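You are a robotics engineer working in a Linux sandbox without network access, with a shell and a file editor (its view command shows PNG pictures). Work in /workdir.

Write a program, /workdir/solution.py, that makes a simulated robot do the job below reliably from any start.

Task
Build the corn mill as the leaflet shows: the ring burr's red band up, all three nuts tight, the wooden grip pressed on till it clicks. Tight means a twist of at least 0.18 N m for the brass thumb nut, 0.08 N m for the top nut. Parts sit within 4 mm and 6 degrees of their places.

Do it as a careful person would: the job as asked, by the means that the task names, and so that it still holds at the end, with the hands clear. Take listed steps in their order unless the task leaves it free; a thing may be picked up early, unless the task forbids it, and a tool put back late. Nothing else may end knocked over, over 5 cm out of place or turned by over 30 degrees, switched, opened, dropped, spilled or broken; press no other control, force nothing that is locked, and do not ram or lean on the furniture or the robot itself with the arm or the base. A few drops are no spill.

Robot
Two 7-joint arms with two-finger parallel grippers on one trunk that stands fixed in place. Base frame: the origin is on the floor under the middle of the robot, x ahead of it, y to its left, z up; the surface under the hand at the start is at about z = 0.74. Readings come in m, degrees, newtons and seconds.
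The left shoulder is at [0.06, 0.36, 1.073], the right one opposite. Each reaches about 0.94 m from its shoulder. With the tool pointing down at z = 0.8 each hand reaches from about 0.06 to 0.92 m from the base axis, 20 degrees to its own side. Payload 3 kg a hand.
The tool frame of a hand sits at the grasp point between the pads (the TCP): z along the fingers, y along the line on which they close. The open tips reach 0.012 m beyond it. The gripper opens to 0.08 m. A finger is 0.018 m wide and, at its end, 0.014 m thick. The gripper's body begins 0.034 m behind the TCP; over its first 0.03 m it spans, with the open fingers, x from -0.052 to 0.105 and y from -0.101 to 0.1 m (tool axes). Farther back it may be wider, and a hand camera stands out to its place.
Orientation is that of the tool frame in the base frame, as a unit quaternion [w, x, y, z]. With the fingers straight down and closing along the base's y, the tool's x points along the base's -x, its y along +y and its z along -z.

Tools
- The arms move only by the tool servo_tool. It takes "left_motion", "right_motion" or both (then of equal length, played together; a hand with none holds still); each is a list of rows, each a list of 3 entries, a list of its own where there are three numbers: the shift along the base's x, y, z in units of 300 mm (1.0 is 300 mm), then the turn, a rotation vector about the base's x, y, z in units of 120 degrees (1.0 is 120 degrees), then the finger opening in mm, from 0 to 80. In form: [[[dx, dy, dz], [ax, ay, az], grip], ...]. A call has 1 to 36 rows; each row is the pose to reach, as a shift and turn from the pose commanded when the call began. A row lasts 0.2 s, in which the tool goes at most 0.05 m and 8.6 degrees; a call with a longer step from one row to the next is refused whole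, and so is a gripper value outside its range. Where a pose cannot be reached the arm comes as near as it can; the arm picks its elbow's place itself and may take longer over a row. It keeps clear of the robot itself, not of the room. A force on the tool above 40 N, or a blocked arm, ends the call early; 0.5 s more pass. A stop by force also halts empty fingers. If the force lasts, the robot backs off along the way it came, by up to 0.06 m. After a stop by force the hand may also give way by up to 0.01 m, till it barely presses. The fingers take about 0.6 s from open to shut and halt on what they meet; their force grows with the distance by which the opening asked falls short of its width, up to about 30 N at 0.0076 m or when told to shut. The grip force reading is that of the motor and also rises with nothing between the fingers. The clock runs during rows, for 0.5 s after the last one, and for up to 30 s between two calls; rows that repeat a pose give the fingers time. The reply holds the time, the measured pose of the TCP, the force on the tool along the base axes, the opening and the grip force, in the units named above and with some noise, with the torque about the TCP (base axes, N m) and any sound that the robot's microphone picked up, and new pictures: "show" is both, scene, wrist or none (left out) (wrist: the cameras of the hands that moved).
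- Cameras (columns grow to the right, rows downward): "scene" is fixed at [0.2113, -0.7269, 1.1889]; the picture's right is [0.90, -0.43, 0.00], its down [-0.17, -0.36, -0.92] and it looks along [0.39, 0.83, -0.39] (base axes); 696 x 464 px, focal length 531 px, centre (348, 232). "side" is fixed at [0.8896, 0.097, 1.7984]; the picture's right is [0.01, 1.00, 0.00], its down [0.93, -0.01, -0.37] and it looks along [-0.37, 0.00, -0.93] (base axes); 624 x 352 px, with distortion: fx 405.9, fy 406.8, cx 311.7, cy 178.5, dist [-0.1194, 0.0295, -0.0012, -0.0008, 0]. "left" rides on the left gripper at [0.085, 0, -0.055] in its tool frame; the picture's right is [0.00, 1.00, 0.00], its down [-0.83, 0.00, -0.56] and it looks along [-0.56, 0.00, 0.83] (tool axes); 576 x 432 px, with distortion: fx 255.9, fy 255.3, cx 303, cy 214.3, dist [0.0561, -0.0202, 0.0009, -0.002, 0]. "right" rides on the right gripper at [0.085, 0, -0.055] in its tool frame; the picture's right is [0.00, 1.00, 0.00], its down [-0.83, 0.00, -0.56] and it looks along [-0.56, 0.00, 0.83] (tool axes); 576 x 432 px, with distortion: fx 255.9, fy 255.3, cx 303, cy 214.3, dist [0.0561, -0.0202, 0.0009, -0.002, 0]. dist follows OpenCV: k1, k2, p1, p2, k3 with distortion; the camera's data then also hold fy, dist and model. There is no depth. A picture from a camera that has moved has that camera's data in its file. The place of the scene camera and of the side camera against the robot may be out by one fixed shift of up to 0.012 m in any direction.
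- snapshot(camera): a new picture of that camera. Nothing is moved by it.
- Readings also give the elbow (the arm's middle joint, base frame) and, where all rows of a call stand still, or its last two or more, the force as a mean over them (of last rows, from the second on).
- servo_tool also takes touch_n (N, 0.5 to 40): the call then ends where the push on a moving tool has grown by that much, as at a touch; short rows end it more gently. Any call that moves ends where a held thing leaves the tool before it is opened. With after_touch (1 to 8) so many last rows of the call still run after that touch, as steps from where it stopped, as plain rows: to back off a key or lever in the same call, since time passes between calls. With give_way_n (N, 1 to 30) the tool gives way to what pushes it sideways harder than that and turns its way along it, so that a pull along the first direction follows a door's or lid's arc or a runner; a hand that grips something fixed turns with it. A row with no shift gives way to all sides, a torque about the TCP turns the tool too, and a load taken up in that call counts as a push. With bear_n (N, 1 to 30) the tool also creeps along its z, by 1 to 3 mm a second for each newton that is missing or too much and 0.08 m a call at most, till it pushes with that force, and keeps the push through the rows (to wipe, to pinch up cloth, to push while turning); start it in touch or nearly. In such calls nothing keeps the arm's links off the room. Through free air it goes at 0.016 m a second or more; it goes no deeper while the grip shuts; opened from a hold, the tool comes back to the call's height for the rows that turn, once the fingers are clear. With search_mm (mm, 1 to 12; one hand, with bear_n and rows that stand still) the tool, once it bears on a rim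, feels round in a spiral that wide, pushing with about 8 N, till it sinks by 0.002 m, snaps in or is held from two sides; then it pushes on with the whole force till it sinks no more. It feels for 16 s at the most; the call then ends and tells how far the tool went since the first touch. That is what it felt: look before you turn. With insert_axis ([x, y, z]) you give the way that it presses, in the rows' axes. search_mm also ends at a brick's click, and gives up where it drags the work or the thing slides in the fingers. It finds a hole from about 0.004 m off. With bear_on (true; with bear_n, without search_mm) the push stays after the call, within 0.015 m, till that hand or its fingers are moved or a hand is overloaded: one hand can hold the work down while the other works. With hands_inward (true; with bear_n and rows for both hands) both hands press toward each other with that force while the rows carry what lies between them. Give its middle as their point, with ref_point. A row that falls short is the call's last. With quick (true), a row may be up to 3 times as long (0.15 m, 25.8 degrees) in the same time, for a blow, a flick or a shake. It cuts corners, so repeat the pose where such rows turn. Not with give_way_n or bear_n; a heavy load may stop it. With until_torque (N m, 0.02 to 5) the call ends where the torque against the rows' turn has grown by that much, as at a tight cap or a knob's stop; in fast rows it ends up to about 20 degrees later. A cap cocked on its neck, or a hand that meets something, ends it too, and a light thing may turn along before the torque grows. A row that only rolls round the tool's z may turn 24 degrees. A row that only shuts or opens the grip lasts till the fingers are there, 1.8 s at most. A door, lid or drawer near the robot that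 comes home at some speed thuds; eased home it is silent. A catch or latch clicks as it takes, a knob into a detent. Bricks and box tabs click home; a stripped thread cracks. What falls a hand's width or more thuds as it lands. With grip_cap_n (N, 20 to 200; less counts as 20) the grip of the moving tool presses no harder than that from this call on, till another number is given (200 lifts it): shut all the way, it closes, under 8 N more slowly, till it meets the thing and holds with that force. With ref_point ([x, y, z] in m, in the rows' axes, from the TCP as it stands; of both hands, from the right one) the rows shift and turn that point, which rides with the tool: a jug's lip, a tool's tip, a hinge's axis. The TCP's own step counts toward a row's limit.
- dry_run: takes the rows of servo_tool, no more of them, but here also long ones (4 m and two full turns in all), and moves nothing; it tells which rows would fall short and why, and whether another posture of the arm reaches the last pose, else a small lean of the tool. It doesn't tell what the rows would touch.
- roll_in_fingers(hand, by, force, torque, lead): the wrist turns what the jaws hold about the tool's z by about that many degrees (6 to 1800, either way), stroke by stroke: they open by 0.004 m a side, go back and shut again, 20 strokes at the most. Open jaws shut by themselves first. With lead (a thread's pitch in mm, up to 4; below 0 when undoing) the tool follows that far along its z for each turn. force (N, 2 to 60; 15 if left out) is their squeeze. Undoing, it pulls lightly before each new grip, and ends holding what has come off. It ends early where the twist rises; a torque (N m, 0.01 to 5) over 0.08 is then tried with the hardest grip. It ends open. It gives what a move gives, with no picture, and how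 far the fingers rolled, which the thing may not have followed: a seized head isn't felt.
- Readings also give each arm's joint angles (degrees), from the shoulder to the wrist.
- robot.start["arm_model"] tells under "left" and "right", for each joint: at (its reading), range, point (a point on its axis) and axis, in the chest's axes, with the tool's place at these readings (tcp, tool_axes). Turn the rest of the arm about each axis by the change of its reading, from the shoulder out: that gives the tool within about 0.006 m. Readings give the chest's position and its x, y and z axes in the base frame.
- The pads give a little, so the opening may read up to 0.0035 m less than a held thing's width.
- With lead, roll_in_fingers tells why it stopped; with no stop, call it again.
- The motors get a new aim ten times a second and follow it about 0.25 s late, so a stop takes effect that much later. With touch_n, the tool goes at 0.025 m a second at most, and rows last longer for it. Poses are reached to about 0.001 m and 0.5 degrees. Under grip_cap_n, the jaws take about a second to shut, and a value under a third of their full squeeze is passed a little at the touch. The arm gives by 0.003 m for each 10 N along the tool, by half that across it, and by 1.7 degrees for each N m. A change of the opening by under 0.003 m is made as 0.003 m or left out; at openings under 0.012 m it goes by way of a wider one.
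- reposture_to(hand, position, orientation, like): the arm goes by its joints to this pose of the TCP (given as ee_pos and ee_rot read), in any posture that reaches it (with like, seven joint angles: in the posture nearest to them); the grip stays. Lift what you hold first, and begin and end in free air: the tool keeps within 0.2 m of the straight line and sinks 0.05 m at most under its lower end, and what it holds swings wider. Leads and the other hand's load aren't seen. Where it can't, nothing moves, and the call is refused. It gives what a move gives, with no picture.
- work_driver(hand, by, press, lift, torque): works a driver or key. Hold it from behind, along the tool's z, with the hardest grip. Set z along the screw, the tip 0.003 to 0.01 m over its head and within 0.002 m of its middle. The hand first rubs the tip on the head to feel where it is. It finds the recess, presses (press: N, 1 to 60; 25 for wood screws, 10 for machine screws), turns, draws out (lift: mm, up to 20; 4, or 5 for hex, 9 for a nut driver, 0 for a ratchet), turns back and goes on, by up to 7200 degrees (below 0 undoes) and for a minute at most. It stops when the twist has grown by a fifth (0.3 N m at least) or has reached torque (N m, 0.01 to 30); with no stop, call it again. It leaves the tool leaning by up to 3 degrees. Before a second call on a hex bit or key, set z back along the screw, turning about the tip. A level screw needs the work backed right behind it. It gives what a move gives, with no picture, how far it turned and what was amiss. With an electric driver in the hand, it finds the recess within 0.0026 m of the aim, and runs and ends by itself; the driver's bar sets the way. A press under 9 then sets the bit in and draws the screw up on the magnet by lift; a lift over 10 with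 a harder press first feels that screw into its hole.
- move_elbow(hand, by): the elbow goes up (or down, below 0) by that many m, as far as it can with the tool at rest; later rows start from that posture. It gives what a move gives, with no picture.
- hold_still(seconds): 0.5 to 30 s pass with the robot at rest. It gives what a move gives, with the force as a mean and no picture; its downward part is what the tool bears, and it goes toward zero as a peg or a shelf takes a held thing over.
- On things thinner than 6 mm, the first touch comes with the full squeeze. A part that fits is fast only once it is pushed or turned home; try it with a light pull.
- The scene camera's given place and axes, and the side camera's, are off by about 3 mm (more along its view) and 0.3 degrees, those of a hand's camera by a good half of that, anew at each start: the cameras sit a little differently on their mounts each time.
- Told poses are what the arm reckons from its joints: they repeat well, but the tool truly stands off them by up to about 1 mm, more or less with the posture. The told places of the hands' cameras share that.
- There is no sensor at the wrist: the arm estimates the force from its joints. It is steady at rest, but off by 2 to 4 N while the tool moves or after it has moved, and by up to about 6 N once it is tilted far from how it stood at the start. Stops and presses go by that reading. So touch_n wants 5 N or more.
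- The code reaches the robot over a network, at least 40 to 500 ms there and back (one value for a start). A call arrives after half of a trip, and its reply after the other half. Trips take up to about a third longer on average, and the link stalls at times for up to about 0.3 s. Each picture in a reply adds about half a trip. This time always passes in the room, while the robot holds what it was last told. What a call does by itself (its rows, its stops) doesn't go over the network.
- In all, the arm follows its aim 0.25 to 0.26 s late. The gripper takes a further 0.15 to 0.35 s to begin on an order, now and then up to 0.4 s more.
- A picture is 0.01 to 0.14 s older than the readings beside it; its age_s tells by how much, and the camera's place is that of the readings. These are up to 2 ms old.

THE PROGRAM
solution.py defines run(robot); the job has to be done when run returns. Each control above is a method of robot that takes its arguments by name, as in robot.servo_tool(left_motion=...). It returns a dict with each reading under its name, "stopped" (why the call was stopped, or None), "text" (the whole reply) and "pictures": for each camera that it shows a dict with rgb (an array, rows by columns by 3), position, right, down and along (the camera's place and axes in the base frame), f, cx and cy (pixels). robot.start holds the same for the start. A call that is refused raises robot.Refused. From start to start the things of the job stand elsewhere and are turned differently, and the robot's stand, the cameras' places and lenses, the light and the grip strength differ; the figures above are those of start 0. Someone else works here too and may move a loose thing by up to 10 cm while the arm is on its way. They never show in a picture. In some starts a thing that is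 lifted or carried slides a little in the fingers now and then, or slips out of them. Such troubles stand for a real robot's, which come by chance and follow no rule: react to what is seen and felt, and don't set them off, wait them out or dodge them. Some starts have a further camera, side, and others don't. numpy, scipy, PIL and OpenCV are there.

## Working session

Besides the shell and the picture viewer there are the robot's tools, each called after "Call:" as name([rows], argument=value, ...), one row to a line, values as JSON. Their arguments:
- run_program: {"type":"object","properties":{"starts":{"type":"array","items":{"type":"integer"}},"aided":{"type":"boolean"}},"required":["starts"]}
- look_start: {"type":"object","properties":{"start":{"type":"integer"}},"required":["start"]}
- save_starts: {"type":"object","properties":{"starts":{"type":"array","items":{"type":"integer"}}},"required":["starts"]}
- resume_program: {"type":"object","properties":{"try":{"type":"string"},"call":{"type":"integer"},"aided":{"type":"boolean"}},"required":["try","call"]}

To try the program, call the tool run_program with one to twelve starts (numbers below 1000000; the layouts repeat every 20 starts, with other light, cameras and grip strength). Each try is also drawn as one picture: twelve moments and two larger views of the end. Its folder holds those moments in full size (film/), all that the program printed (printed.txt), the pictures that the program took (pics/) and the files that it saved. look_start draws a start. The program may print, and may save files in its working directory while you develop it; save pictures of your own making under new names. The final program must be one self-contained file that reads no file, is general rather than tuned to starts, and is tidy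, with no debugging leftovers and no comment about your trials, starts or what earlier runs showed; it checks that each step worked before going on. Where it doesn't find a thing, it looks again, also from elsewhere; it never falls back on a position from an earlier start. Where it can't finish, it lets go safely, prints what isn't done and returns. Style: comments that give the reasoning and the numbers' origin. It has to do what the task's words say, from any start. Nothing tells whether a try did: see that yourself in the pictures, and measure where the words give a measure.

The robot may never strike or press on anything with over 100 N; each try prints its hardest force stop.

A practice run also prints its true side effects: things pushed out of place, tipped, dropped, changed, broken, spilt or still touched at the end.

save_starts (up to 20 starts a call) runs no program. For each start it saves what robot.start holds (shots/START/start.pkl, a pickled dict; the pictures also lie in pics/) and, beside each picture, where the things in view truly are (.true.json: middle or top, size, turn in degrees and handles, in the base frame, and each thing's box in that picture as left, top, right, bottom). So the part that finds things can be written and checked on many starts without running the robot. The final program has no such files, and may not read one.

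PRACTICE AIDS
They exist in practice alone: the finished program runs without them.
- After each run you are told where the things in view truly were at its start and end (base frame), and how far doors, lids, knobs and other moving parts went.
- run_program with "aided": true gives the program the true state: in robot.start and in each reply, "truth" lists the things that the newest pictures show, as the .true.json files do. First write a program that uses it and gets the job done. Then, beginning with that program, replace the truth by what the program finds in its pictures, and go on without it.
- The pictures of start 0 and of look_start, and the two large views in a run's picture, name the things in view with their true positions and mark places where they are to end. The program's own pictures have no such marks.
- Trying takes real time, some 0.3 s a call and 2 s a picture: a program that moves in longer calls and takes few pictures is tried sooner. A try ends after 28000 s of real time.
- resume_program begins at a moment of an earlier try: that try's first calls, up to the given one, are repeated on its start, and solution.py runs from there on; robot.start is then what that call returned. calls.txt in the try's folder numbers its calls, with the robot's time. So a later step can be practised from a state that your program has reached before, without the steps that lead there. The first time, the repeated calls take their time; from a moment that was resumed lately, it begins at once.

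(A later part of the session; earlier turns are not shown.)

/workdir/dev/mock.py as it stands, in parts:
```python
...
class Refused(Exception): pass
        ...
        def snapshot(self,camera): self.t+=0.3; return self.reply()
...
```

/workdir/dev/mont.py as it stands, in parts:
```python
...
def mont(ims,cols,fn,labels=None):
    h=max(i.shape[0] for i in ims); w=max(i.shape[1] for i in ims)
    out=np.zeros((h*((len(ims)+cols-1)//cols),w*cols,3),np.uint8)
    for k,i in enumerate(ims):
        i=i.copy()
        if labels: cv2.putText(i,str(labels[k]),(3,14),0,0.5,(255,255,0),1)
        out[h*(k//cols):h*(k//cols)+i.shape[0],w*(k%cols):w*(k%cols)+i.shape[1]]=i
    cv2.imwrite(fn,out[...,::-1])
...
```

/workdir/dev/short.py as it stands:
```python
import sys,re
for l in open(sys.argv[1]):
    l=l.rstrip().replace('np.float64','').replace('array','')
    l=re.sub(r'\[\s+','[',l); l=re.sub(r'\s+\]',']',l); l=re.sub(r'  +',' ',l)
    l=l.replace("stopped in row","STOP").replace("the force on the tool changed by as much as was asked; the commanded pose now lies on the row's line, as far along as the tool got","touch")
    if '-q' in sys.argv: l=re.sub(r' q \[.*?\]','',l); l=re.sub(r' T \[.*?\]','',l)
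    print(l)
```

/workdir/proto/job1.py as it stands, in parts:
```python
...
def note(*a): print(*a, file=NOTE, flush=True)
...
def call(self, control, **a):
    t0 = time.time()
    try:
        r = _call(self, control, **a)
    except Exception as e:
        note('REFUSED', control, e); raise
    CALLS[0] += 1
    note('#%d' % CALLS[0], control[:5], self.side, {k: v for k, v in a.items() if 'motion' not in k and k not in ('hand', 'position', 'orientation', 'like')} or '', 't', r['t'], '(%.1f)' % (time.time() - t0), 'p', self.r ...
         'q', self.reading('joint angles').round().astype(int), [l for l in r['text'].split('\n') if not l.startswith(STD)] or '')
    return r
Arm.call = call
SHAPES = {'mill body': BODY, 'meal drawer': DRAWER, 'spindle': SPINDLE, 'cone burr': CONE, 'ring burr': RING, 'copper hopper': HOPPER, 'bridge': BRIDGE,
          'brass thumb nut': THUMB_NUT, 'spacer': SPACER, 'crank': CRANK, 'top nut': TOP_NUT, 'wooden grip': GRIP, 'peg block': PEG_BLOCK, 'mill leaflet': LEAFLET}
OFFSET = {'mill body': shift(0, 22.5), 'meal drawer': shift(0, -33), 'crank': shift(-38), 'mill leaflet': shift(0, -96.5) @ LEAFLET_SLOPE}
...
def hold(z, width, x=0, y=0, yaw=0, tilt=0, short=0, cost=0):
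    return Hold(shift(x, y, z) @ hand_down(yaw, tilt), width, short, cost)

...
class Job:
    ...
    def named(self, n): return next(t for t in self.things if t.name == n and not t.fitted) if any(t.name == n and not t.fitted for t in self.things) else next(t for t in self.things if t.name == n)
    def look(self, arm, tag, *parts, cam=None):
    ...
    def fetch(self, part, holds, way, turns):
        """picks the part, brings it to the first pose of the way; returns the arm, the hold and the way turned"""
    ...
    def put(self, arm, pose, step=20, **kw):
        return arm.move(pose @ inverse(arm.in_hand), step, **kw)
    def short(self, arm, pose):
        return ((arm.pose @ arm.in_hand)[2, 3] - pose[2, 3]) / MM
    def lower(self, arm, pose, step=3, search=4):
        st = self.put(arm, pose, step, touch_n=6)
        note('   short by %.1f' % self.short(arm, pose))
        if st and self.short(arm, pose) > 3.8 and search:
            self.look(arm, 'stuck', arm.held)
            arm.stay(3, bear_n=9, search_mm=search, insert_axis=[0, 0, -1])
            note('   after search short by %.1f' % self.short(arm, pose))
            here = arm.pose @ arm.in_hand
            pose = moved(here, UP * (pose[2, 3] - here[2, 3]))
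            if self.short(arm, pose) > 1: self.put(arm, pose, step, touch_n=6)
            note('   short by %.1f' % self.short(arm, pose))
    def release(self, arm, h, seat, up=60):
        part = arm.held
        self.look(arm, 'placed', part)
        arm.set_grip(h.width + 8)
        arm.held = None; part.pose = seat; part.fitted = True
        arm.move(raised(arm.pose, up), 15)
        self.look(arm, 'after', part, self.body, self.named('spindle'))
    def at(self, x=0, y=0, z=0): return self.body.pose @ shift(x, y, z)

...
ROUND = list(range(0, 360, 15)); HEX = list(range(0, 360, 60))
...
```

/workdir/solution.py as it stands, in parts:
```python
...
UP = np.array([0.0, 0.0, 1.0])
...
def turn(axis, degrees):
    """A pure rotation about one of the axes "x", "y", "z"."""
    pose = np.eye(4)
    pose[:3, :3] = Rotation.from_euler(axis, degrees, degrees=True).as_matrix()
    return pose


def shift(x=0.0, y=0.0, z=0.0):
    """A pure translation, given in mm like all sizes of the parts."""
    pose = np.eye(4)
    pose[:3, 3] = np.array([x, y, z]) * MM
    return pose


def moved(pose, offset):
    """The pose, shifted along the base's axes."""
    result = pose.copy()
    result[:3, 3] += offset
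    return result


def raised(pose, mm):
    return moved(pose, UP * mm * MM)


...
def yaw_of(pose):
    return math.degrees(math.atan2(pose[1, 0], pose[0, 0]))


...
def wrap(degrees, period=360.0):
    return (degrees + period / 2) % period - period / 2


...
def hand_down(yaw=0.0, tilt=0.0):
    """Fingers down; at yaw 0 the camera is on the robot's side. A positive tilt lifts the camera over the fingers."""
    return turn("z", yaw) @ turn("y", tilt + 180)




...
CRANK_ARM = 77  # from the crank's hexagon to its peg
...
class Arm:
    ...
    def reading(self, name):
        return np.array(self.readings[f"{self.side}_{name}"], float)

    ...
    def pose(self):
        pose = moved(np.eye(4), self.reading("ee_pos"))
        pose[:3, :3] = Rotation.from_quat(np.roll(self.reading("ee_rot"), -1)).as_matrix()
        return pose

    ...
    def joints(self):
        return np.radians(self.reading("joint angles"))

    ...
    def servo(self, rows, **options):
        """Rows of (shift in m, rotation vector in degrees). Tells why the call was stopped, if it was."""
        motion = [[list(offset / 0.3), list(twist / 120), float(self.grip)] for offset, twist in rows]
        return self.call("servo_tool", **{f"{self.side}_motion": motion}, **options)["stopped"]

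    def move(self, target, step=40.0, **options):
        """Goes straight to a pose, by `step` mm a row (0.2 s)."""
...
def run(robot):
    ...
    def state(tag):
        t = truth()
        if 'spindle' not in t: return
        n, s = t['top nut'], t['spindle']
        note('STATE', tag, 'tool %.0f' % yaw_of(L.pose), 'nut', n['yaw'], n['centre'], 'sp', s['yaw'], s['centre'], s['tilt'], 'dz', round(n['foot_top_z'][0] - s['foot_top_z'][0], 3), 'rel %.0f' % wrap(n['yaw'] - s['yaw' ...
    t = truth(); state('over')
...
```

```bash
cd /workdir && cat > dev/logs.py <<'E'
import pickle,cv2,numpy as np
def load(path):
    out=[]
    with open(path,'rb') as f:
        while True:
            try: x=pickle.load(f)
            except EOFError: break
            out+= x if isinstance(x,list) else [x]
    return out
def rgb(e):
    p=e['pic']
    if 'rgb' not in p: p['rgb']=cv2.imdecode(p['png'],cv2.IMREAD_COLOR)
    return p['rgb']
E
python - <<'E'
import sys; sys.path.insert(0,'dev')
from logs import *
for s in (101,124,135,169,199):
    L=load('runs/009_start%d/log.pkl'%s); o=[]
    for e in L:
        if e['tag'] in('entry','touch','rolled') and 'top nut' in e['parts']:
            t={x['name']:x for x in e['truth']}
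            if 'spindle' in t: o.append((e['tag'][0],(t['top nut']['yaw']-t['spindle']['yaw'])%360))
    print(s,o)
L=load('runs/008_start0/log.pkl')
for e in L:
    if e['tag'] in('entry','touch','rolled') and 'brass thumb nut' in e['parts']:
        print(e['tag'],[(x['yaw'],x['foot_top_z'][0]) for x in e['truth'] if x['name']=='brass thumb nut' and x['foot_top_z'][0]>0.8])
E
python dev/short.py runs/013_start17/notes.txt | grep -E "servo right" | cut -c1-150 | head
```

```text
101 [('e', 150.0), ('t', 149.0), ('r', 226.0), ('r', 138.0), ('r', 50.0), ('r', 325.0), ('r', 242.0), ('r', 170.0), ('r', 170.0)]
124 [('e', 120.0), ('t', 120.0), ('r', 204.0), ('r', 129.0), ('r', 51.0), ('r', 337.0), ('r', 265.0), ('r', 141.0), ('r', 140.0)]
135 [('e', 59.0), ('t', 59.0), ('r', 136.0), ('r', 50.0), ('r', 324.0), ('r', 246.0), ('r', 169.0), ('r', 80.0), ('r', 80.0)]
169 [('e', 136.0), ('t', 136.0), ('r', 213.0), ('r', 129.0), ('r', 44.0), ('r', 321.0), ('r', 240.0), ('r', 158.0), ('r', 156.0)]
199 [('e', 239.0), ('t', 239.0), ('r', 316.0), ('r', 229.0), ('r', 143.0), ('r', 61.0), ('r', 342.0), ('r', 259.0), ('r', 259.0)]
#16 servo right t 24.7 (1.5) p [0.2999 -0.6994 1.15] F [0.1 0.1 -0.4] T [0. -0.04 -0.26] w 40.1 0.1 q [-52 -26 -2 133 -1 72 -9]
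#18 servo right t 30.4 (1.2) p [0.5251 -0.0141 1.0169] F [-2.5 -0.9 1.8] T [-0.34 0. -0.42] w 40.1 0.1 q [11 7 14 140 129 67 -157]
#19 servo right t 33.4 (2.3) p [0.5586 0.0802 1.0176] F [-1. -2.2 1.3] T [-0.19 -0.01 -0.11] w 40.1 0.0 q [17 18 17 125 135 58 -158]
#20 servo right t 34.5 (0.8) p [0.5588 0.0801 1.0162] F [-0.5 -1.9 1.2] T [-0.22 -0.01 -0.08] w 40.1 0.0 q [17 18 17 125 135 58 -158]
#21 servo right t 36.7 (2.0) p [0.5588 0.08 1.0162] F [-1.7 -2.3 1.6] T [-0.24 0.01 -0.22] w 14.9 36.9 q [17 18 17 125 135 58 -159]
#25 servo right t 46.7 (3.8) p [0.5588 -0.34 1.0168] F [-0.2 0.7 1.5] T [-0.28 0.08 -0.17] w 14.9 36.7 q [-13 10 -9 137 89 93 -147]
#38 servo right t 71.3 (6.1) p [0.5595 0.0799 1.0174] F [-1.7 -1.5 2.5] T [-0.34 0. -0.38] w 14.9 37.1 q [17 18 17 125 135 58 -158]
#39 servo right t 72.4 (1.6) p [0.5585 0.0801 1.0168] F [-1.3 -2.5 2.3] T [-0.26 -0.01 -0.25] w 14.9 37.0 q [17 18 17 125 135 58 -159]Traceback (most recent call last):
  File "<stdin>", line 12, in <module>
KeyError: 'parts'
```

```bash
cd /workdir
cat > proto/exp_top.py <<'E'

def run(robot):
    j = Job(robot)
    part = j.named('top nut'); sp = j.named('spindle'); cr = j.named('crank')
    way = [j.at(0, 0, 193 + 25), j.at(0, 0, 193 + 6), j.at(0, 0, 180)]
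    arm, h, way = j.fetch(part, [hold(19, 25)], way, ROUND)
    j.put(arm, way[1]); j.put(arm, way[1]); j.look(arm, 'entry', part)
    j.put(arm, way[2], 1.5, touch_n=5); note('   short by %.1f' % j.short(arm, way[2]))
    j.look(arm, 'touch', part, sp, cr)
    centre = arm.pose[:3, 3].copy(); arm.held = None; part.fitted = True; part.pose = way[2]
    def rows(r, **kw):
        return arm.call('servo_tool', **{arm.side + '_motion': [[list(np.array(d) / 300), [0, 0, -a / 120], g] for d, a, g in r]}, **kw)
    def state(tag):
        r = robot.snapshot(camera=arm.side)
        t = {x['name']: x for x in r['truth']}
        n, s, c = t['top nut'], t['spindle'], t['crank']
        note('STATE', tag, 'tool %.0f' % yaw_of(arm.pose), 'nut', n['yaw'], 'z', n['foot_top_z'][0], 'sp', s['yaw'], s['foot_top_z'][0], 'rel %.0f' % wrap(n['yaw'] - s['yaw']), 'crank', c['yaw'], c['tilt'], 'F', arm.reading('contact_force'), 'tcp', arm.pose[:3, 3].round(4), t['mill body']['centre'])
        return c['yaw']
    def back(deg):
        n = max(1, math.ceil(deg / 24))
        rows([((0, 0, 0), 0, 36)] * 2 + [((0, 0, 0), -deg * (k + 1) / n, 36) for k in range(n)]); arm.grip = 36
    def stroke(deg, down, side=0, step=24, tag='', lead=1):
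        n = math.ceil(deg / step); s = -j.body.pose[:3, 1] * side; d = s - UP * down
        rows([((0, 0, 0), 0, 0)] * 2 + [(d / 2, 0, 0), (d, 0, 0)] + [(d - lead * UP * deg / 360 * (k + 1) / n, deg * (k + 1) / n, 0) for k in range(n)])
        state('%s deg %d down %.1f side %.1f' % (tag, deg, down, side))
        rows([(-d / 2, 0, 0), (-d, 0, 0)])
        back(deg)
    state('touch')
    back(150 + np.degrees(arm.joints[6]))
    for k in range(2): arm.move(moved(hand_down(yaw_of(arm.pose) + 180), centre + UP * 0.0005))
    for k in range(9): stroke(240, 3.5, tag='run')
    for down, side in ((5, 0), (7, 0), (7, 3), (7, 4.5), (8.5, 4.5), (8.5, 6)):
        stroke(60, down, side, 8, lead=0)
    for k in range(4):
        left = (state('steer') - yaw_of(j.body.pose)) % 360
        if min(left, 360 - left) < 4: break
        stroke(min(left, 240), 0, lead=0)
    arm.move(raised(arm.pose, 60))
    j.look(arm, 'after', part, cr)
    part = j.named('wooden grip'); crank = cr
    seen, = j.look(arm, 'crank', crank)
    seat = moved(turn('z', yaw_of(seen)), j.at(0, 0, 177)[:3, 3]) @ shift(CRANK_ARM)
    way = [raised(seat, 40), raised(seat, 18), seat]
    crank.pose = moved(turn('z', yaw_of(seen)), j.at(0, 0, 170)[:3, 3])
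    arm, h, way = j.fetch(part, [hold(30, 27)], way, ROUND)
    j.put(arm, way[1]); j.put(arm, way[1]); j.look(arm, 'entry', part, crank)
    j.lower(arm, raised(way[2], -3), 1.5, search=0)
    j.look(arm, 'touch', part, crank)
    for k in range(8):
        arm.servo([(-UP * 0.0005 * i, np.zeros(3)) for i in (1, 2, 3)])
        j.look(arm, 'press', part, crank)
        if arm.reading('contact_force')[2] > 28 or 'click' in j.readings['text']: break
    for k in range(4):
        if arm.reading('contact_force')[2] < 3: break
        arm.servo([(UP * max(0.0015, 0.0003 * arm.reading('contact_force')[2]), np.zeros(3))])
    arm.servo([(UP * 0.003 * i, np.zeros(3)) for i in (1, 2)]); j.look(arm, 'pull', part, crank)
    arm.servo([(-UP * 0.003 * i, np.zeros(3)) for i in (1, 2)])
    j.release(arm, h, way[2]); j.look(arm, 'end', crank, j.named('top nut')); j.look(arm, 'end', cam='scene')
E
cat src/[abcd]_*.py proto/job1.py proto/exp_top.py > solution.py
```

```text
(no output)
```

Call:
resume_program(try="008_start0", call=309, aided=true)

```text
start 0: the program ran to its end; ended at 945 s after 138 calls; force stops 0; side effects: none; picture: runs/014_start0/film.png
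truly, at the start (base frame, m): mill body middle [0.555, 0.115, 0.82], turned 174.0 degrees; meal drawer middle [0.473, 0.332, 0.758], turned -72.0 degrees; spindle middle [0.64, 0.309, 0.818], turned -86.0 degrees; cone burr middle [0.687, 0.221, 0.754], turned -90.0 degrees; ring burr middle [0.667, 0.418, 0.754], turned -93.0 degrees; copper hopper middle [0.506, 0.472, 0.765], turned 157.0 degrees; bridge middle [0.735, -0.196, 0.746], turned 172.0 degrees; spacer middle [0.716, -0.02, 0.75], turned 178.0 degrees; crank middle [0.677, -0.281, 0.751], turned -18.0 degrees; brass thumb nut middle [0.64, -0.114, 0.747], turned -38.0 degrees; brass thumb nut middle [0.403, 0.014, 0.747], turned -115.0 degrees; top nut middle [0.533, -0.339, 0.75], turned 128.0 degrees; wooden grip middle [0.514, -0.11, 0.756], turned -75.0 degrees; peg block middle [0.64, 0.309, 0.75], turned -86.0 degrees; mill leaflet middle [0.875, 0.091, 0.873], turned -89.0 degrees
truly, at the end (base frame, m): mill body middle [0.554, 0.115, 0.82], turned 174.0 degrees; meal drawer middle [0.554, 0.117, 0.772], turned 174.0 degrees; spindle middle [0.553, 0.093, 0.862], turned -133.0 degrees; cone burr middle [0.552, 0.092, 0.823], turned 57.0 degrees; ring burr middle [0.552, 0.092, 0.821], turned -141.0 degrees; copper hopper middle [0.553, 0.091, 0.852], turned 173.0 degrees; bridge middle [0.553, 0.093, 0.884], turned 174.0 degrees; spacer middle [0.554, 0.093, 0.9], turned 97.0 degrees; crank middle [0.514, 0.097, 0.919], turned 175.0 degrees; brass thumb nut middle [0.615, 0.086, 0.897], turned 155.0 degrees; brass thumb nut middle [0.488, 0.098, 0.897], turned -119.0 degrees; top nut middle [0.554, 0.094, 0.931], turned -173.0 degrees; wooden grip middle [0.475, 0.101, 0.932], turned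 -36.0 degrees; peg block middle [0.64, 0.308, 0.75], turned -86.0 degrees; mill leaflet middle [0.875, 0.091, 0.873], turned -89.0 degrees
```

```bash
cd /workdir; python dev/short.py runs/014_start0/notes.txt | grep -E "STATE" | cut -c7-190;  python dev/short.py runs/014_start0/notes.txt -q | awk '/entry wooden/,0' | cut -c1-200
```

```text
touch tool -6 nut -177.0 z 0.927 sp -127.0 0.79 rel -50 crank 172.0 4 F [-0.3 -1.5 -1.7] tcp [0.5513 0.0928 0.9464] [0.554, 0.115, 0.82]
run deg 240 down 3.5 side 0.0 tool 134 nut -57.0 z 0.926 sp -128.0 0.79 rel 71 crank 173.0 4 F [-0.6 -2.3 6.8] tcp [0.5524 0.0929 0.9466] [0.554, 0.115, 0.82]
run deg 240 down 3.5 side 0.0 tool 134 nut 62.0 z 0.925 sp -132.0 0.79 rel -166 crank 173.0 4 F [1.4 -3. 4.2] tcp [0.5526 0.0924 0.9453] [0.554, 0.115, 0.82]
run deg 240 down 3.5 side 0.0 tool 134 nut -178.0 z 0.925 sp -133.0 0.79 rel -45 crank 173.0 4 F [-1.2 -0.6 4.1] tcp [0.5521 0.0929 0.9452] [0.554, 0.115, 0.82]
run deg 240 down 3.5 side 0.0 tool 134 nut -59.0 z 0.924 sp -135.0 0.79 rel 76 crank 172.0 4 F [-0.5 -1.9 2.9] tcp [0.5524 0.0926 0.9444] [0.554, 0.115, 0.82]
run deg 240 down 3.5 side 0.0 tool 134 nut 61.0 z 0.923 sp -136.0 0.79 rel -163 crank 172.0 4 F [0. -1.7 1.8] tcp [0.5525 0.0931 0.9437] [0.554, 0.115, 0.82]
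run deg 240 down 3.5 side 0.0 tool 134 nut -180.0 z 0.922 sp -138.0 0.79 rel -42 crank 172.0 4 F [1.8 -2.7 5.6] tcp [0.5524 0.0923 0.9432] [0.554, 0.115, 0.82]
run deg 240 down 3.5 side 0.0 tool 135 nut -57.0 z 0.922 sp -137.0 0.79 rel 80 crank 170.0 5 F [3.3 -4.2 6.1] tcp [0.5539 0.0913 0.9426] [0.554, 0.115, 0.82]
run deg 240 down 3.5 side 0.0 tool 134 nut 62.0 z 0.921 sp -141.0 0.79 rel -157 crank 169.0 4 F [-1.2 -3.8 4.3] tcp [0.5527 0.0927 0.9415] [0.554, 0.115, 0.82]
run deg 240 down 3.5 side 0.0 tool 134 nut -178.0 z 0.921 sp -153.0 0.79 rel -25 crank 152.0 3 F [-2.6 -2.5 5.2] tcp [0.5523 0.0929 0.941] [0.554, 0.115, 0.82]
deg 60 down 5.0 side 0.0 tool -46 nut 122.0 z 0.921 sp 148.0 0.79 rel -26 crank 102.0 3 F [0.2 -0.9 4.9] tcp [0.5518 0.0933 0.9405] [0.554, 0.115, 0.82]
deg 60 down 7.0 side 0.0 tool -45 nut 62.0 z 0.92 sp 92.0 0.79 rel -30 crank 47.0 3 F [-0.9 -1.7 9.4] tcp [0.5516 0.0944 0.9407] [0.554, 0.115, 0.82]
deg 60 down 7.0 side 3.0 tool -46 nut 2.0 z 0.92 sp 34.0 0.79 rel -32 crank -10.0 3 F [-1.2 -3.1 10.2] tcp [0.5523 0.0955 0.9412] [0.554, 0.115, 0.82]
deg 60 down 7.0 side 4.5 tool -46 nut -59.0 z 0.92 sp -22.0 0.79 rel -37 crank -68.0 3 F [-3.5 -7.9 10.] tcp [0.5524 0.0967 0.9407] [0.554, 0.114, 0.82]
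deg 60 down 8.5 side 4.5 tool -46 nut -120.0 z 0.92 sp -79.0 0.79 rel -41 crank -125.0 2 F [-3.8 -6.4 13.4] tcp [0.552 0.0962 0.9409] [0.554, 0.114, 0.82]
deg 60 down 8.5 side 6.0 tool -46 nut -179.0 z 0.92 sp -139.0 0.79 rel -40 crank 177.0 2 F [-4.7 -13.4 14.6] tcp [0.553 0.0952 0.9406] [0.554, 0.115, 0.82]
steer tool 15 nut -177.0 z 0.92 sp -136.0 0.79 rel -41 crank 174.0 3 F [-1.5 -2.1 -3.1] tcp [0.5508 0.0934 0.941] [0.554, 0.115, 0.82]
 LOOK 12 entry wooden grip [0.476, 0.101, 0.951] in body [76.1 -0.4 194.] yaw 150 tilt 0 [0.934, 0.967]
 LOOK 12 entry crank [0.514, 0.098, 0.919] in body [0. -1.4 166.] yaw -0 tilt 3 [0.906, 0.933]
#90 servo right {'touch_n': 6} t 923.6 (7.9) p [0.4751 0.1013 0.9475] F [-2.1 -0.9 0.5] w 26.8 30.5 ["STOP 14 (right hand): touch"]
 short by 3.5
 LOOK 13 touch wooden grip [0.475, 0.102, 0.933] in body [77.2 -1.3 177.] yaw 150 tilt 0 [0.917, 0.95]
 LOOK 13 touch crank [0.514, 0.098, 0.919] in body [0. -2.1 164.] yaw 1 tilt 4 [0.904, 0.933]
#92 servo right t 925.1 (3.4) p [0.4751 0.1014 0.9472] F [-2.1 -1.4 3.2] w 26.8 30.1
 LOOK 14 press wooden grip [0.475, 0.102, 0.933] in body [77.2 -1.3 176.] yaw 150 tilt 0 [0.916, 0.95]
 LOOK 14 press crank [0.514, 0.098, 0.919] in body [0. -2.1 164.] yaw 1 tilt 4 [0.904, 0.933]
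#94 servo right t 926.6 (2.5) p [0.475 0.1017 0.9469] F [-2.2 -1.5 5.4] w 26.8 29.8
 LOOK 15 press wooden grip [0.475, 0.102, 0.933] in body [77.2 -1.3 176.] yaw 150 tilt 0 [0.916, 0.949]
 LOOK 15 press crank [0.514, 0.098, 0.919] in body [0. -2.1 164.] yaw 1 tilt 4 [0.904, 0.933]
#96 servo right t 928.1 (3.3) p [0.4748 0.1016 0.9467] F [-1.6 -0.1 6.9] w 26.8 30.0
 LOOK 16 press wooden grip [0.475, 0.102, 0.933] in body [77.2 -1.3 176.] yaw 150 tilt 1 [0.916, 0.949]
 LOOK 16 press crank [0.514, 0.098, 0.919] in body [0. -1.4 164.] yaw -0 tilt 4 [0.904, 0.933]
#98 servo right t 929.6 (3.6) p [0.4749 0.1017 0.9465] F [-2.1 -0.7 10.6] w 26.8 30.6
 LOOK 17 press wooden grip [0.475, 0.102, 0.932] in body [77.2 -1.3 175.] yaw 150 tilt 1 [0.915, 0.949]
 LOOK 17 press crank [0.514, 0.098, 0.919] in body [0. -1.4 164.] yaw -0 tilt 4 [0.904, 0.933]
#100 servo right t 931.1 (4.5) p [0.4749 0.1017 0.9461] F [-2.3 -1. 12.] w 26.8 30.7
 LOOK 18 press wooden grip [0.475, 0.102, 0.932] in body [77.2 -1.3 175.] yaw 150 tilt 1 [0.915, 0.949]
 LOOK 18 press crank [0.514, 0.098, 0.919] in body [0. -1.4 164.] yaw -0 tilt 4 [0.904, 0.933]
#102 servo right t 932.7 (4.7) p [0.475 0.1017 0.9461] F [-2.8 -1.6 14.3] w 26.8 30.5
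 LOOK 19 press wooden grip [0.475, 0.102, 0.932] in body [77.2 -1.3 175.] yaw 150 tilt 1 [0.915, 0.949]
 LOOK 19 press crank [0.514, 0.098, 0.919] in body [0. -1.4 164.] yaw -0 tilt 4 [0.904, 0.933]
#104 servo right t 934.2 (4.0) p [0.4746 0.1021 0.9452] F [-5.3 -2. 16.6] w 26.8 30.1 ['heard: snap']
 LOOK 20 press wooden grip [0.475, 0.102, 0.931] in body [77.2 -1.3 174.] yaw 150 tilt 4 [0.914, 0.949]
 LOOK 20 press crank [0.514, 0.098, 0.918] in body [0. -1.4 164.] yaw -0 tilt 4 [0.904, 0.933]
#106 servo right t 935.7 (3.3) p [0.4747 0.1021 0.9452] F [-4.9 -2.2 18.7] w 26.8 29.8
 LOOK 21 press wooden grip [0.475, 0.102, 0.931] in body [77.2 -1.3 174.] yaw 150 tilt 4 [0.914, 0.949]
 LOOK 21 press crank [0.515, 0.098, 0.919] in body [-1. -1.5 164.] yaw -0 tilt 4 [0.904, 0.933]
#108 servo right t 936.8 (2.2) p [0.4748 0.1021 0.9452] F [-2.9 0.4 9.4] w 26.8 29.3
#109 servo right t 937.6 (2.4) p [0.4748 0.1018 0.9453] F [-1.7 1.3 4.1] w 26.8 29.9
#110 servo right t 938.5 (2.5) p [0.4746 0.1012 0.9458] F [-2.6 0.6 1.1] w 26.8 30.0
#111 servo right t 939.5 (2.5) p [0.4746 0.1006 0.9501] F [-0.7 0.5 -2.1] w 26.8 29.8
 LOOK 22 pull wooden grip [0.475, 0.101, 0.936] in body [77.1 -0.3 179.] yaw 150 tilt 1 [0.919, 0.953]
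 LOOK 22 pull crank [0.513, 0.097, 0.921] in body [0.9 -1. 170.] yaw 1 tilt 1 [0.91, 0.933]
#113 servo right t 940.9 (2.7) p [0.4742 0.1007 0.9455] F [-2.2 0. 1.6] w 26.8 30.2
 LOOK 23 placed wooden grip [0.475, 0.101, 0.932] in body [77.1 -0.3 174.] yaw 150 tilt 4 [0.914, 0.949]
#115 servo right t 942.6 (3.9) p [0.4753 0.1005 0.9446] F [-0.8 -0.1 -0.3] w 34.6 0.1
#116 servo right t 944.2 (1.8) p [0.475 0.1008 1.0047] F [-1.3 -0.5 -2.1] w 34.6 0.0
 LOOK 24 after wooden grip [0.475, 0.101, 0.932] in body [77.1 -0.3 174.] yaw 150 tilt 4 [0.914, 0.95]
 LOOK 24 after mill body [0.554, 0.115, 0.82] in body [0. 0. 0.] yaw -0 tilt 0 [0.74, 0.901]
 LOOK 24 after spindle [0.553, 0.093, 0.862] in body [-1.3 -0.5 50.] yaw 53 tilt 1 [0.79, 0.934]
 LOOK 25 end crank [0.514, 0.097, 0.919] in body [-0.1 -1.1 165.] yaw 1 tilt 4 [0.905, 0.933]
 LOOK 25 end top nut [0.554, 0.094, 0.931] in body [-2.2 -1.6 181.] yaw 13 tilt 1 [0.921, 0.941]
```

```bash
cd /workdir
python - <<'E'
import sys; sys.path.insert(0,'dev')
from logs import *; from mont import *
L=load('runs/009_start124/log.pkl')
print([(i,e['tag'],e['parts'][:1]) for i,e in enumerate(L)][:20])
mont([rgb(e) for e in L[:6]],3,'v/a.png',[e['tag'] for e in L[:6]])
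E
```

```text
[(0, 'survey', []), (1, 'survey', []), (2, 'survey', []), (3, 'survey', []), (4, 'survey', []), (5, 'hover', ['meal drawer']), (6, 'near', ['meal drawer']), (7, 'lifted', ['meal drawer']), (8, 'over', ['meal drawer']), (9, 'front', ['meal drawer']), (10, 'front', ['meal drawer']), (11, 'in', ['meal drawer']), (12, 'in', ['meal drawer']), (13, 'released', ['meal drawer']), (14, 'pushing', ['meal drawer']), (15, 'pushed', ['meal drawer']), (16, 'after', ['meal drawer']), (17, 'hover', ['spindle']), (18, 'near', ['spindle']), (19, 'lifted', ['spindle'])]
```

View /workdir/v/a.png

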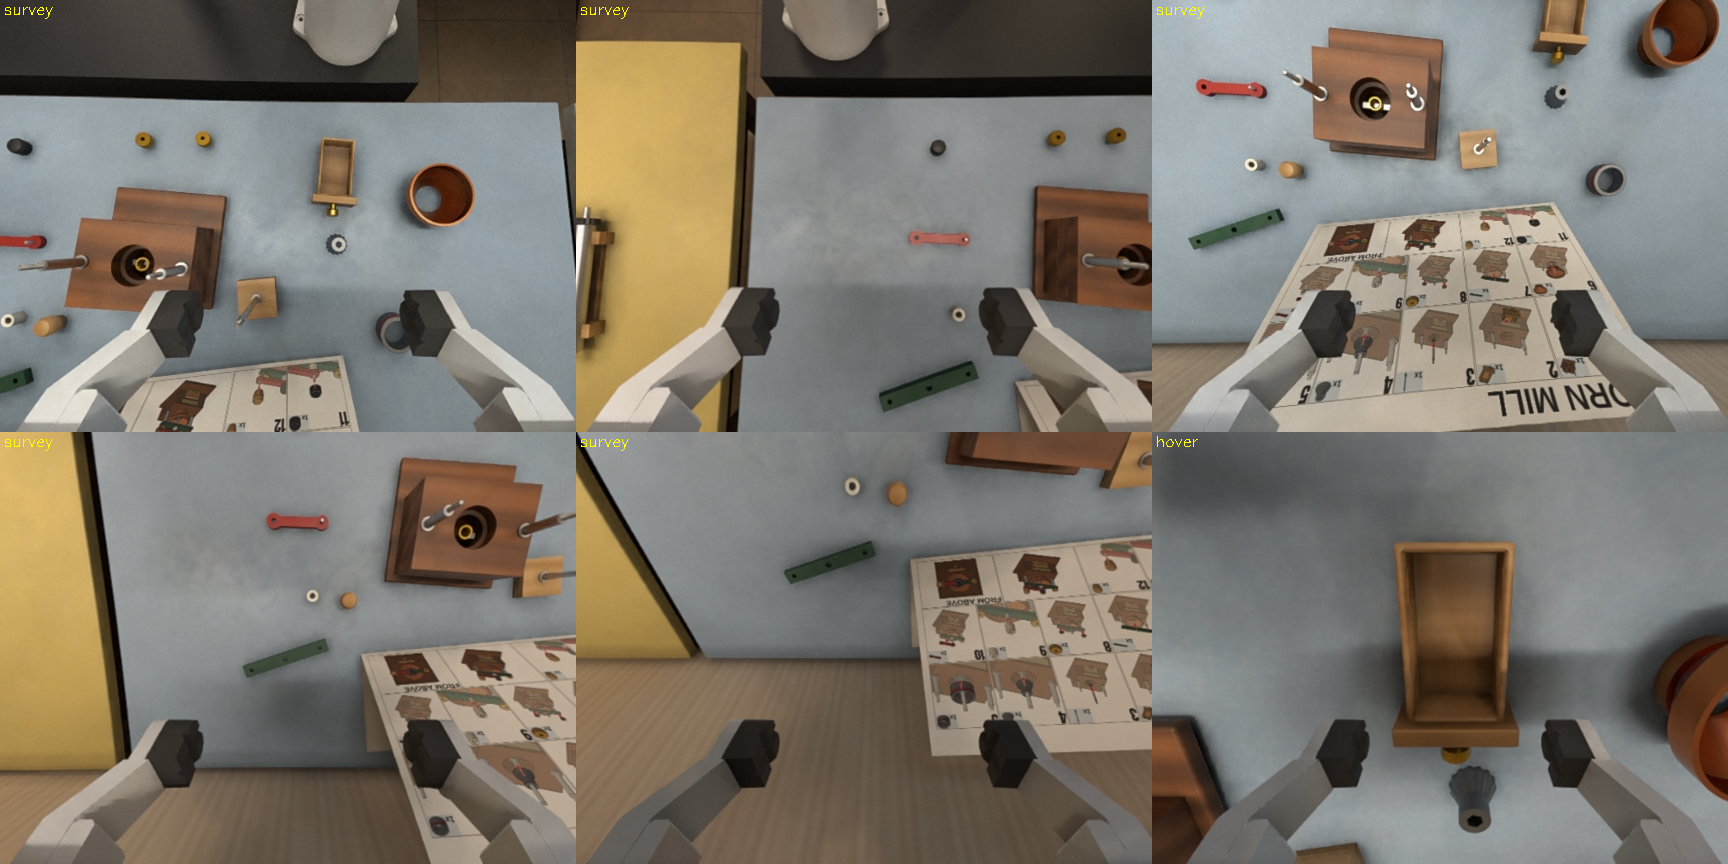

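```bash
cd /workdir && python - <<'E'
import sys; sys.path.insert(0,'dev')
from logs import *; from mont import *
L=load('runs/009_start124/log.pkl')
S=[e for e in L if e['tag'] in('near','entry') and e['parts'][0]!='meal drawer'][:20]
mont([rgb(e)[70:400,90:490] for e in S],5,'v/a.png',[e['tag']+' '+e['parts'][0] for e in S])
E
```

```text
(no output)
```

View /workdir/v/a.png

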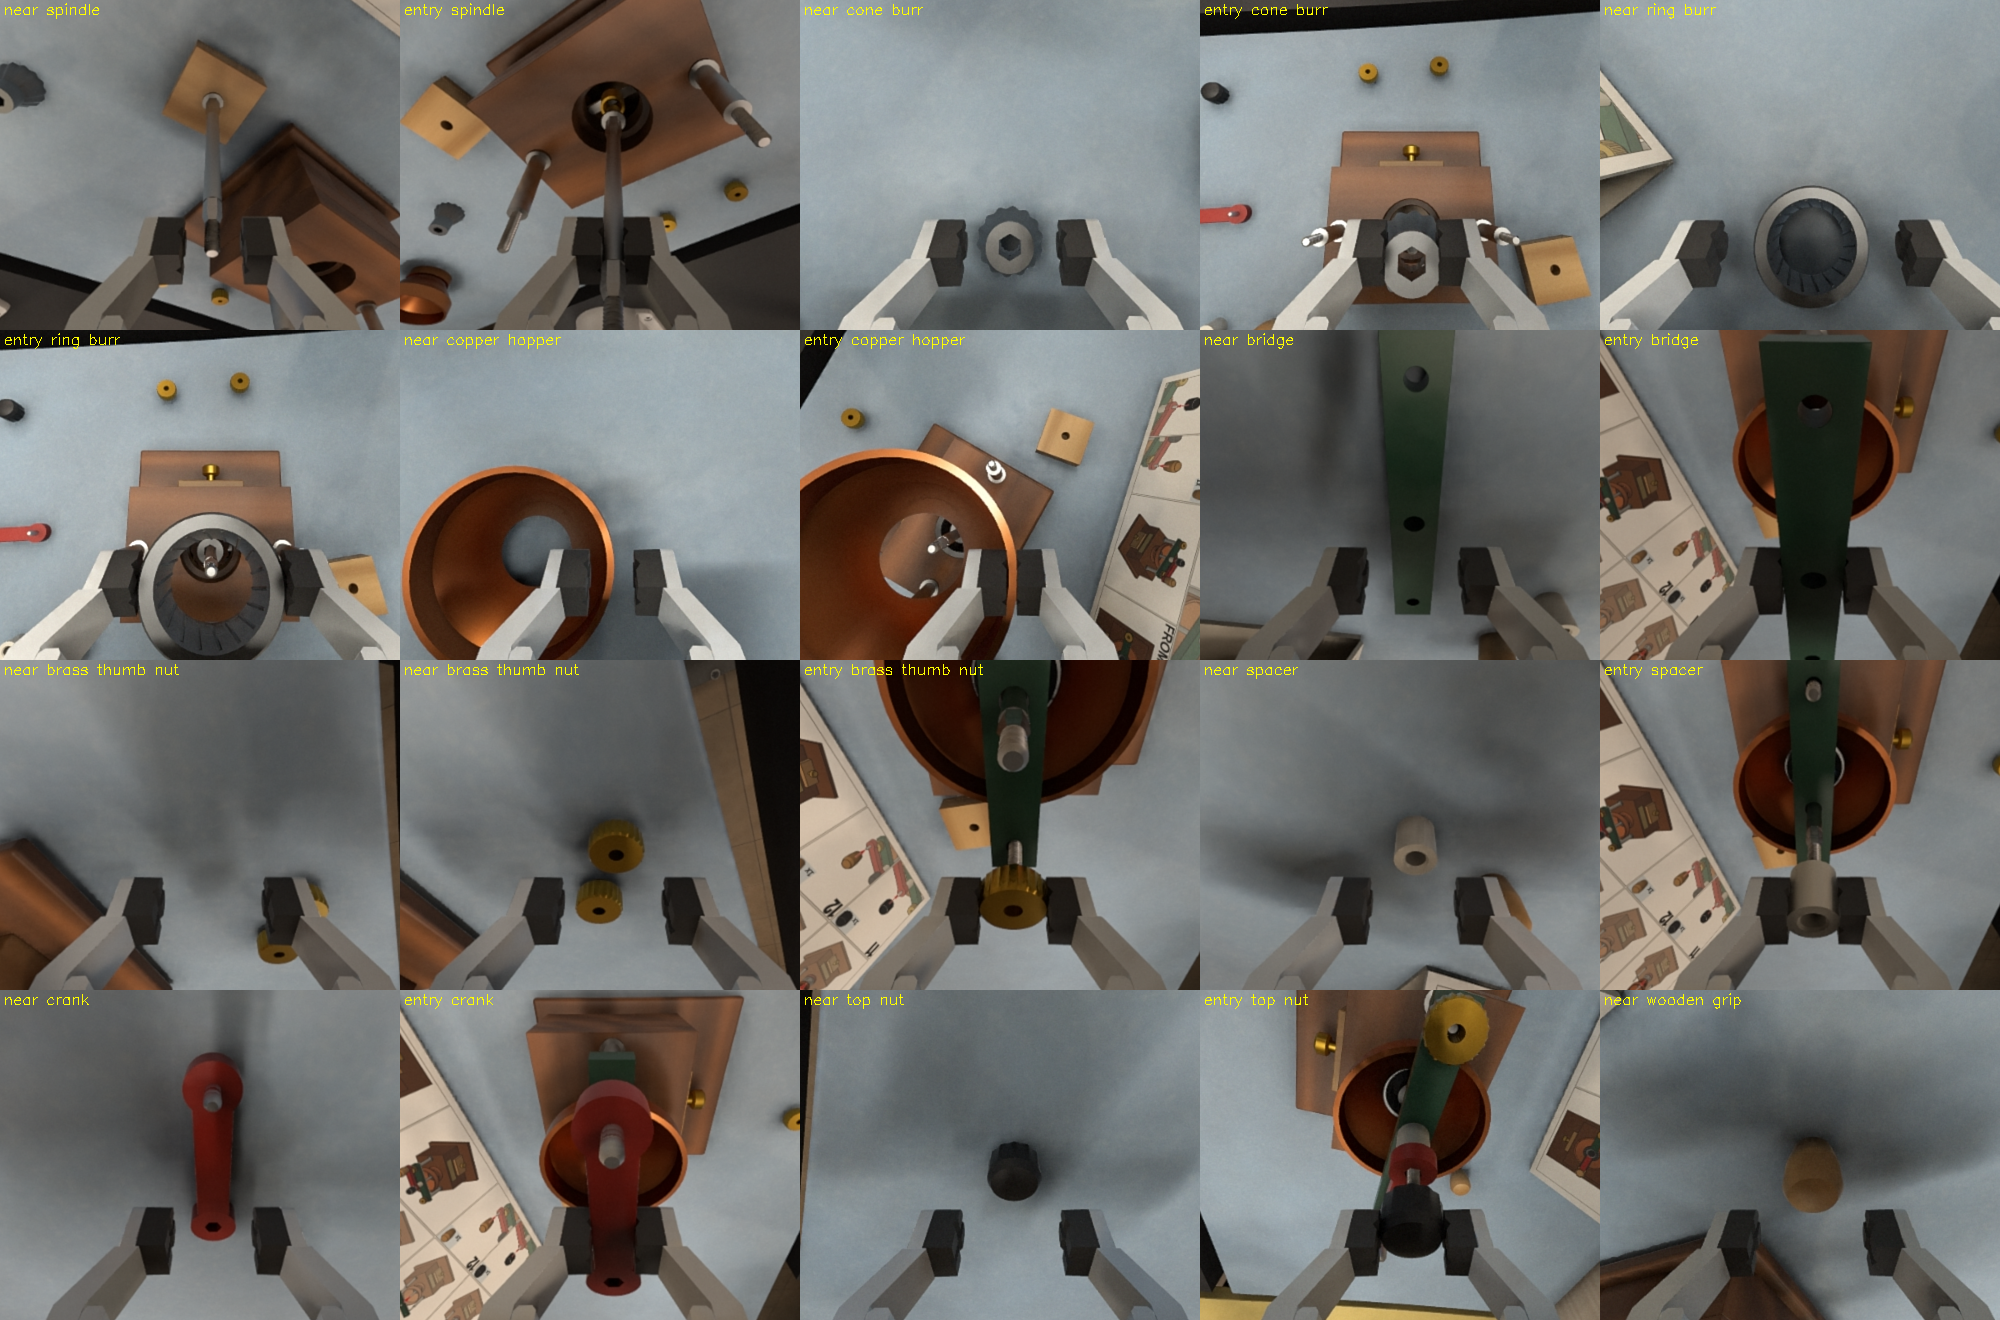

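```bash
cd /workdir && python - <<'E'
import sys; sys.path.insert(0,'dev')
from logs import *; from cam import RR
from scipy.spatial.transform import Rotation as R
np.set_printoptions(suppress=True,precision=2,linewidth=200)
for s in (101,103,111,124,135,147,157,169,178,199):
    L=load('runs/009_start%d/log.pkl'%s)
    for h in('left','right'):
        E=[e for e in L if e['hand']==h]
        p=np.array([e['pose'][:3,:3].T@(np.array(e['pic']['position'])-e['pose'][:3,3]) for e in E])*1000
        r=np.array([R.from_matrix(e['pose'][:3,:3].T@RR(e['pic']).T@np.array([[0,1,0],[-0.827,0,-0.5623],[-0.5623,0,0.827]])).as_rotvec(degrees=True) for e in E])
        c=E[0]['pic']
        print(s,h,len(E),p.mean(0),p.std(0),r.mean(0),r.std(0),{k:(np.round(v,3) if k!='dist' else list(v)) for k,v in c.items() if k in('f','fy','cx','cy','dist')}, rgb(E[0]).shape)
print(c.keys())
E
```

```text
101 left 81 [ 84.8   -0.48 -53.99] [0.91 0.96 0.43] [ 0.02 -0.01 -0.06] [0.08 0.06 0.06] {'f': np.float64(255.9), 'cx': np.float64(303.0), 'cy': np.float64(214.3), 'fy': np.float64(255.3), 'dist': [np.float64(0.0561), np.float64(-0.0202), np.float64(0.0009), np.float64(-0.002), np.float64(0.0)]} (432, 576, 3)
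101 right 30 [ 85.06   0.04 -55.07] [0.18 0.17 0.19] [ 0.01  0.02 -0.06] [0.04 0.05 0.06] {'f': np.float64(255.9), 'cx': np.float64(303.0), 'cy': np.float64(214.3), 'fy': np.float64(255.3), 'dist': [np.float64(0.0561), np.float64(-0.0202), np.float64(0.0009), np.float64(-0.002), np.float64(0.0)]} (432, 576, 3)
103 left 17 [ 84.52   0.3  -54.05] [0.98 0.44 0.68] [ 0.04 -0.02 -0.08] [0.05 0.05 0.07] {'f': np.float64(255.9), 'cx': np.float64(303.0), 'cy': np.float64(214.3), 'fy': np.float64(255.3), 'dist': [np.float64(0.0561), np.float64(-0.0202), np.float64(0.0009), np.float64(-0.002), np.float64(0.0)]} (432, 576, 3)
103 right 31 [ 85.06  -0.05 -55.07] [0.24 0.22 0.29] [ 0.04  0.01 -0.06] [0.07 0.05 0.05] {'f': np.float64(255.9), 'cx': np.float64(303.0), 'cy': np.float64(214.3), 'fy': np.float64(255.3), 'dist': [np.float64(0.0561), np.float64(-0.0202), np.float64(0.0009), np.float64(-0.002), np.float64(0.0)]} (432, 576, 3)
111 left 2 [ 84.03  -0.86 -54.6 ] [0.07 0.02 0.37] [-0.01 -0.02 -0.04] [0.04 0.02 0.  ] {'f': np.float64(255.9), 'cx': np.float64(303.0), 'cy': np.float64(214.3), 'fy': np.float64(255.3), 'dist': [np.float64(0.0561), np.float64(-0.0202), np.float64(0.0009), np.float64(-0.002), np.float64(0.0)]} (432, 576, 3)
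111 right 49 [ 85.12  -0.09 -54.98] [0.26 0.28 0.26] [ 0.01 -0.03 -0.03] [0.1  0.06 0.07] {'f': np.float64(255.9), 'cx': np.float64(303.0), 'cy': np.float64(214.3), 'fy': np.float64(255.3), 'dist': [np.float64(0.0561), np.float64(-0.0202), np.float64(0.0009), np.float64(-0.002), np.float64(0.0)]} (432, 576, 3)
124 left 56 [ 84.46  -0.16 -54.32] [0.66 1.35 0.36] [-0.    0.01  0.03] [0.05 0.06 0.04] {'f': np.float64(255.9), 'cx': np.float64(303.0), 'cy': np.float64(214.3), 'fy': np.float64(255.3), 'dist': [np.float64(0.0561), np.float64(-0.0202), np.float64(0.0009), np.float64(-0.002), np.float64(0.0)]} (432, 576, 3)
124 right 55 [ 85.09   0.04 -55.05] [0.2  0.21 0.24] [-0.03 -0.01  0.04] [0.05 0.07 0.05] {'f': np.float64(255.9), 'cx': np.float64(303.0), 'cy': np.float64(214.3), 'fy': np.float64(255.3), 'dist': [np.float64(0.0561), np.float64(-0.0202), np.float64(0.0009), np.float64(-0.002), np.float64(0.0)]} (432, 576, 3)
135 left 57 [ 84.58  -0.39 -54.17] [0.61 0.94 0.33] [-0.06 -0.03  0.08] [0.07 0.09 0.06] {'f': np.float64(255.9), 'cx': np.float64(303.0), 'cy': np.float64(214.3), 'fy': np.float64(255.3), 'dist': [np.float64(0.0561), np.float64(-0.0202), np.float64(0.0009), np.float64(-0.002), np.float64(0.0)]} (432, 576, 3)
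135 right 52 [ 85.1    0.03 -55.07] [0.16 0.2  0.23] [0.04 0.   0.08] [0.08 0.09 0.04] {'f': np.float64(255.9), 'cx': np.float64(303.0), 'cy': np.float64(214.3), 'fy': np.float64(255.3), 'dist': [np.float64(0.0561), np.float64(-0.0202), np.float64(0.0009), np.float64(-0.002), np.float64(0.0)]} (432, 576, 3)
147 left 57 [ 85.81   0.22 -53.87] [0.61 0.93 0.41] [-0.03 -0.06 -0.02] [0.07 0.05 0.06] {'f': np.float64(255.9), 'cx': np.float64(303.0), 'cy': np.float64(214.3), 'fy': np.float64(255.3), 'dist': [np.float64(0.0561), np.float64(-0.0202), np.float64(0.0009), np.float64(-0.002), np.float64(0.0)]} (432, 576, 3)
147 right 19 [ 85.04  -0.01 -55.03] [0.21 0.2  0.16] [ 0.01 -0.07  0.  ] [0.05 0.06 0.04] {'f': np.float64(255.9), 'cx': np.float64(303.0), 'cy': np.float64(214.3), 'fy': np.float64(255.3), 'dist': [np.float64(0.0561), np.float64(-0.0202), np.float64(0.0009), np.float64(-0.002), np.float64(0.0)]} (432, 576, 3)
157 left 42 [ 85.19  -0.74 -53.92] [0.57 0.77 0.48] [ 0.04 -0.01 -0.03] [0.06 0.06 0.05] {'f': np.float64(255.9), 'cx': np.float64(303.0), 'cy': np.float64(214.3), 'fy': np.float64(255.3), 'dist': [np.float64(0.0561), np.float64(-0.0202), np.float64(0.0009), np.float64(-0.002), np.float64(0.0)]} (432, 576, 3)
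157 right 30 [ 85.02   0.1  -55.02] [0.15 0.22 0.16] [-0.03 -0.   -0.03] [0.05 0.07 0.06] {'f': np.float64(255.9), 'cx': np.float64(303.0), 'cy': np.float64(214.3), 'fy': np.float64(255.3), 'dist': [np.float64(0.0561), np.float64(-0.0202), np.float64(0.0009), np.float64(-0.002), np.float64(0.0)]} (432, 576, 3)
169 left 71 [ 84.61  -0.29 -54.71] [0.65 0.72 0.66] [-0.01 -0.01  0.01] [0.06 0.07 0.05] {'f': np.float64(255.9), 'cx': np.float64(303.0), 'cy': np.float64(214.3), 'fy': np.float64(255.3), 'dist': [np.float64(0.0561), np.float64(-0.0202), np.float64(0.0009), np.float64(-0.002), np.float64(0.0)]} (432, 576, 3)
169 right 40 [ 85.11  -0.01 -55.07] [0.15 0.24 0.32] [-0.02 -0.02  0.02] [0.06 0.06 0.06] {'f': np.float64(255.9), 'cx': np.float64(303.0), 'cy': np.float64(214.3), 'fy': np.float64(255.3), 'dist': [np.float64(0.0561), np.float64(-0.0202), np.float64(0.0009), np.float64(-0.002), np.float64(0.0)]} (432, 576, 3)
178 left 74 [ 85.39   0.73 -54.18] [0.77 0.75 0.57] [ 0.01 -0.06  0.02] [0.08 0.07 0.06] {'f': np.float64(255.9), 'cx': np.float64(303.0), 'cy': np.float64(214.3), 'fy': np.float64(255.3), 'dist': [np.float64(0.0561), np.float64(-0.0202), np.float64(0.0009), np.float64(-0.002), np.float64(0.0)]} (432, 576, 3)
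178 right 29 [ 85.03  -0.05 -55.08] [0.19 0.38 0.27] [ 0.05 -0.05  0.02] [0.11 0.09 0.06] {'f': np.float64(255.9), 'cx': np.float64(303.0), 'cy': np.float64(214.3), 'fy': np.float64(255.3), 'dist': [np.float64(0.0561), np.float64(-0.0202), np.float64(0.0009), np.float64(-0.002), np.float64(0.0)]} (432, 576, 3)
199 left 79 [ 85.03  -0.49 -54.34] [0.59 0.49 0.31] [-0.02  0.01  0.06] [0.08 0.06 0.06] {'f': np.float64(255.9), 'cx': np.float64(303.0), 'cy': np.float64(214.3), 'fy': np.float64(255.3), 'dist': [np.float64(0.0561), np.float64(-0.0202), np.float64(0.0009), np.float64(-0.002), np.float64(0.0)]} (432, 576, 3)
199 right 32 [ 85.03   0.08 -54.86] [0.25 0.2  0.3 ] [ 0.   -0.03  0.09] [0.05 0.05 0.04] {'f': np.float64(255.9), 'cx': np.float64(303.0), 'cy': np.float64(214.3), 'fy': np.float64(255.3), 'dist': [np.float64(0.0561), np.float64(-0.0202), np.float64(0.0009), np.float64(-0.002), np.float64(0.0)]} (432, 576, 3)
dict_keys(['position', 'right', 'down', 'along', 'f', 'cx', 'cy', 'fy', 'dist', 'model', 'age_s', 'png', 'rgb'])
```

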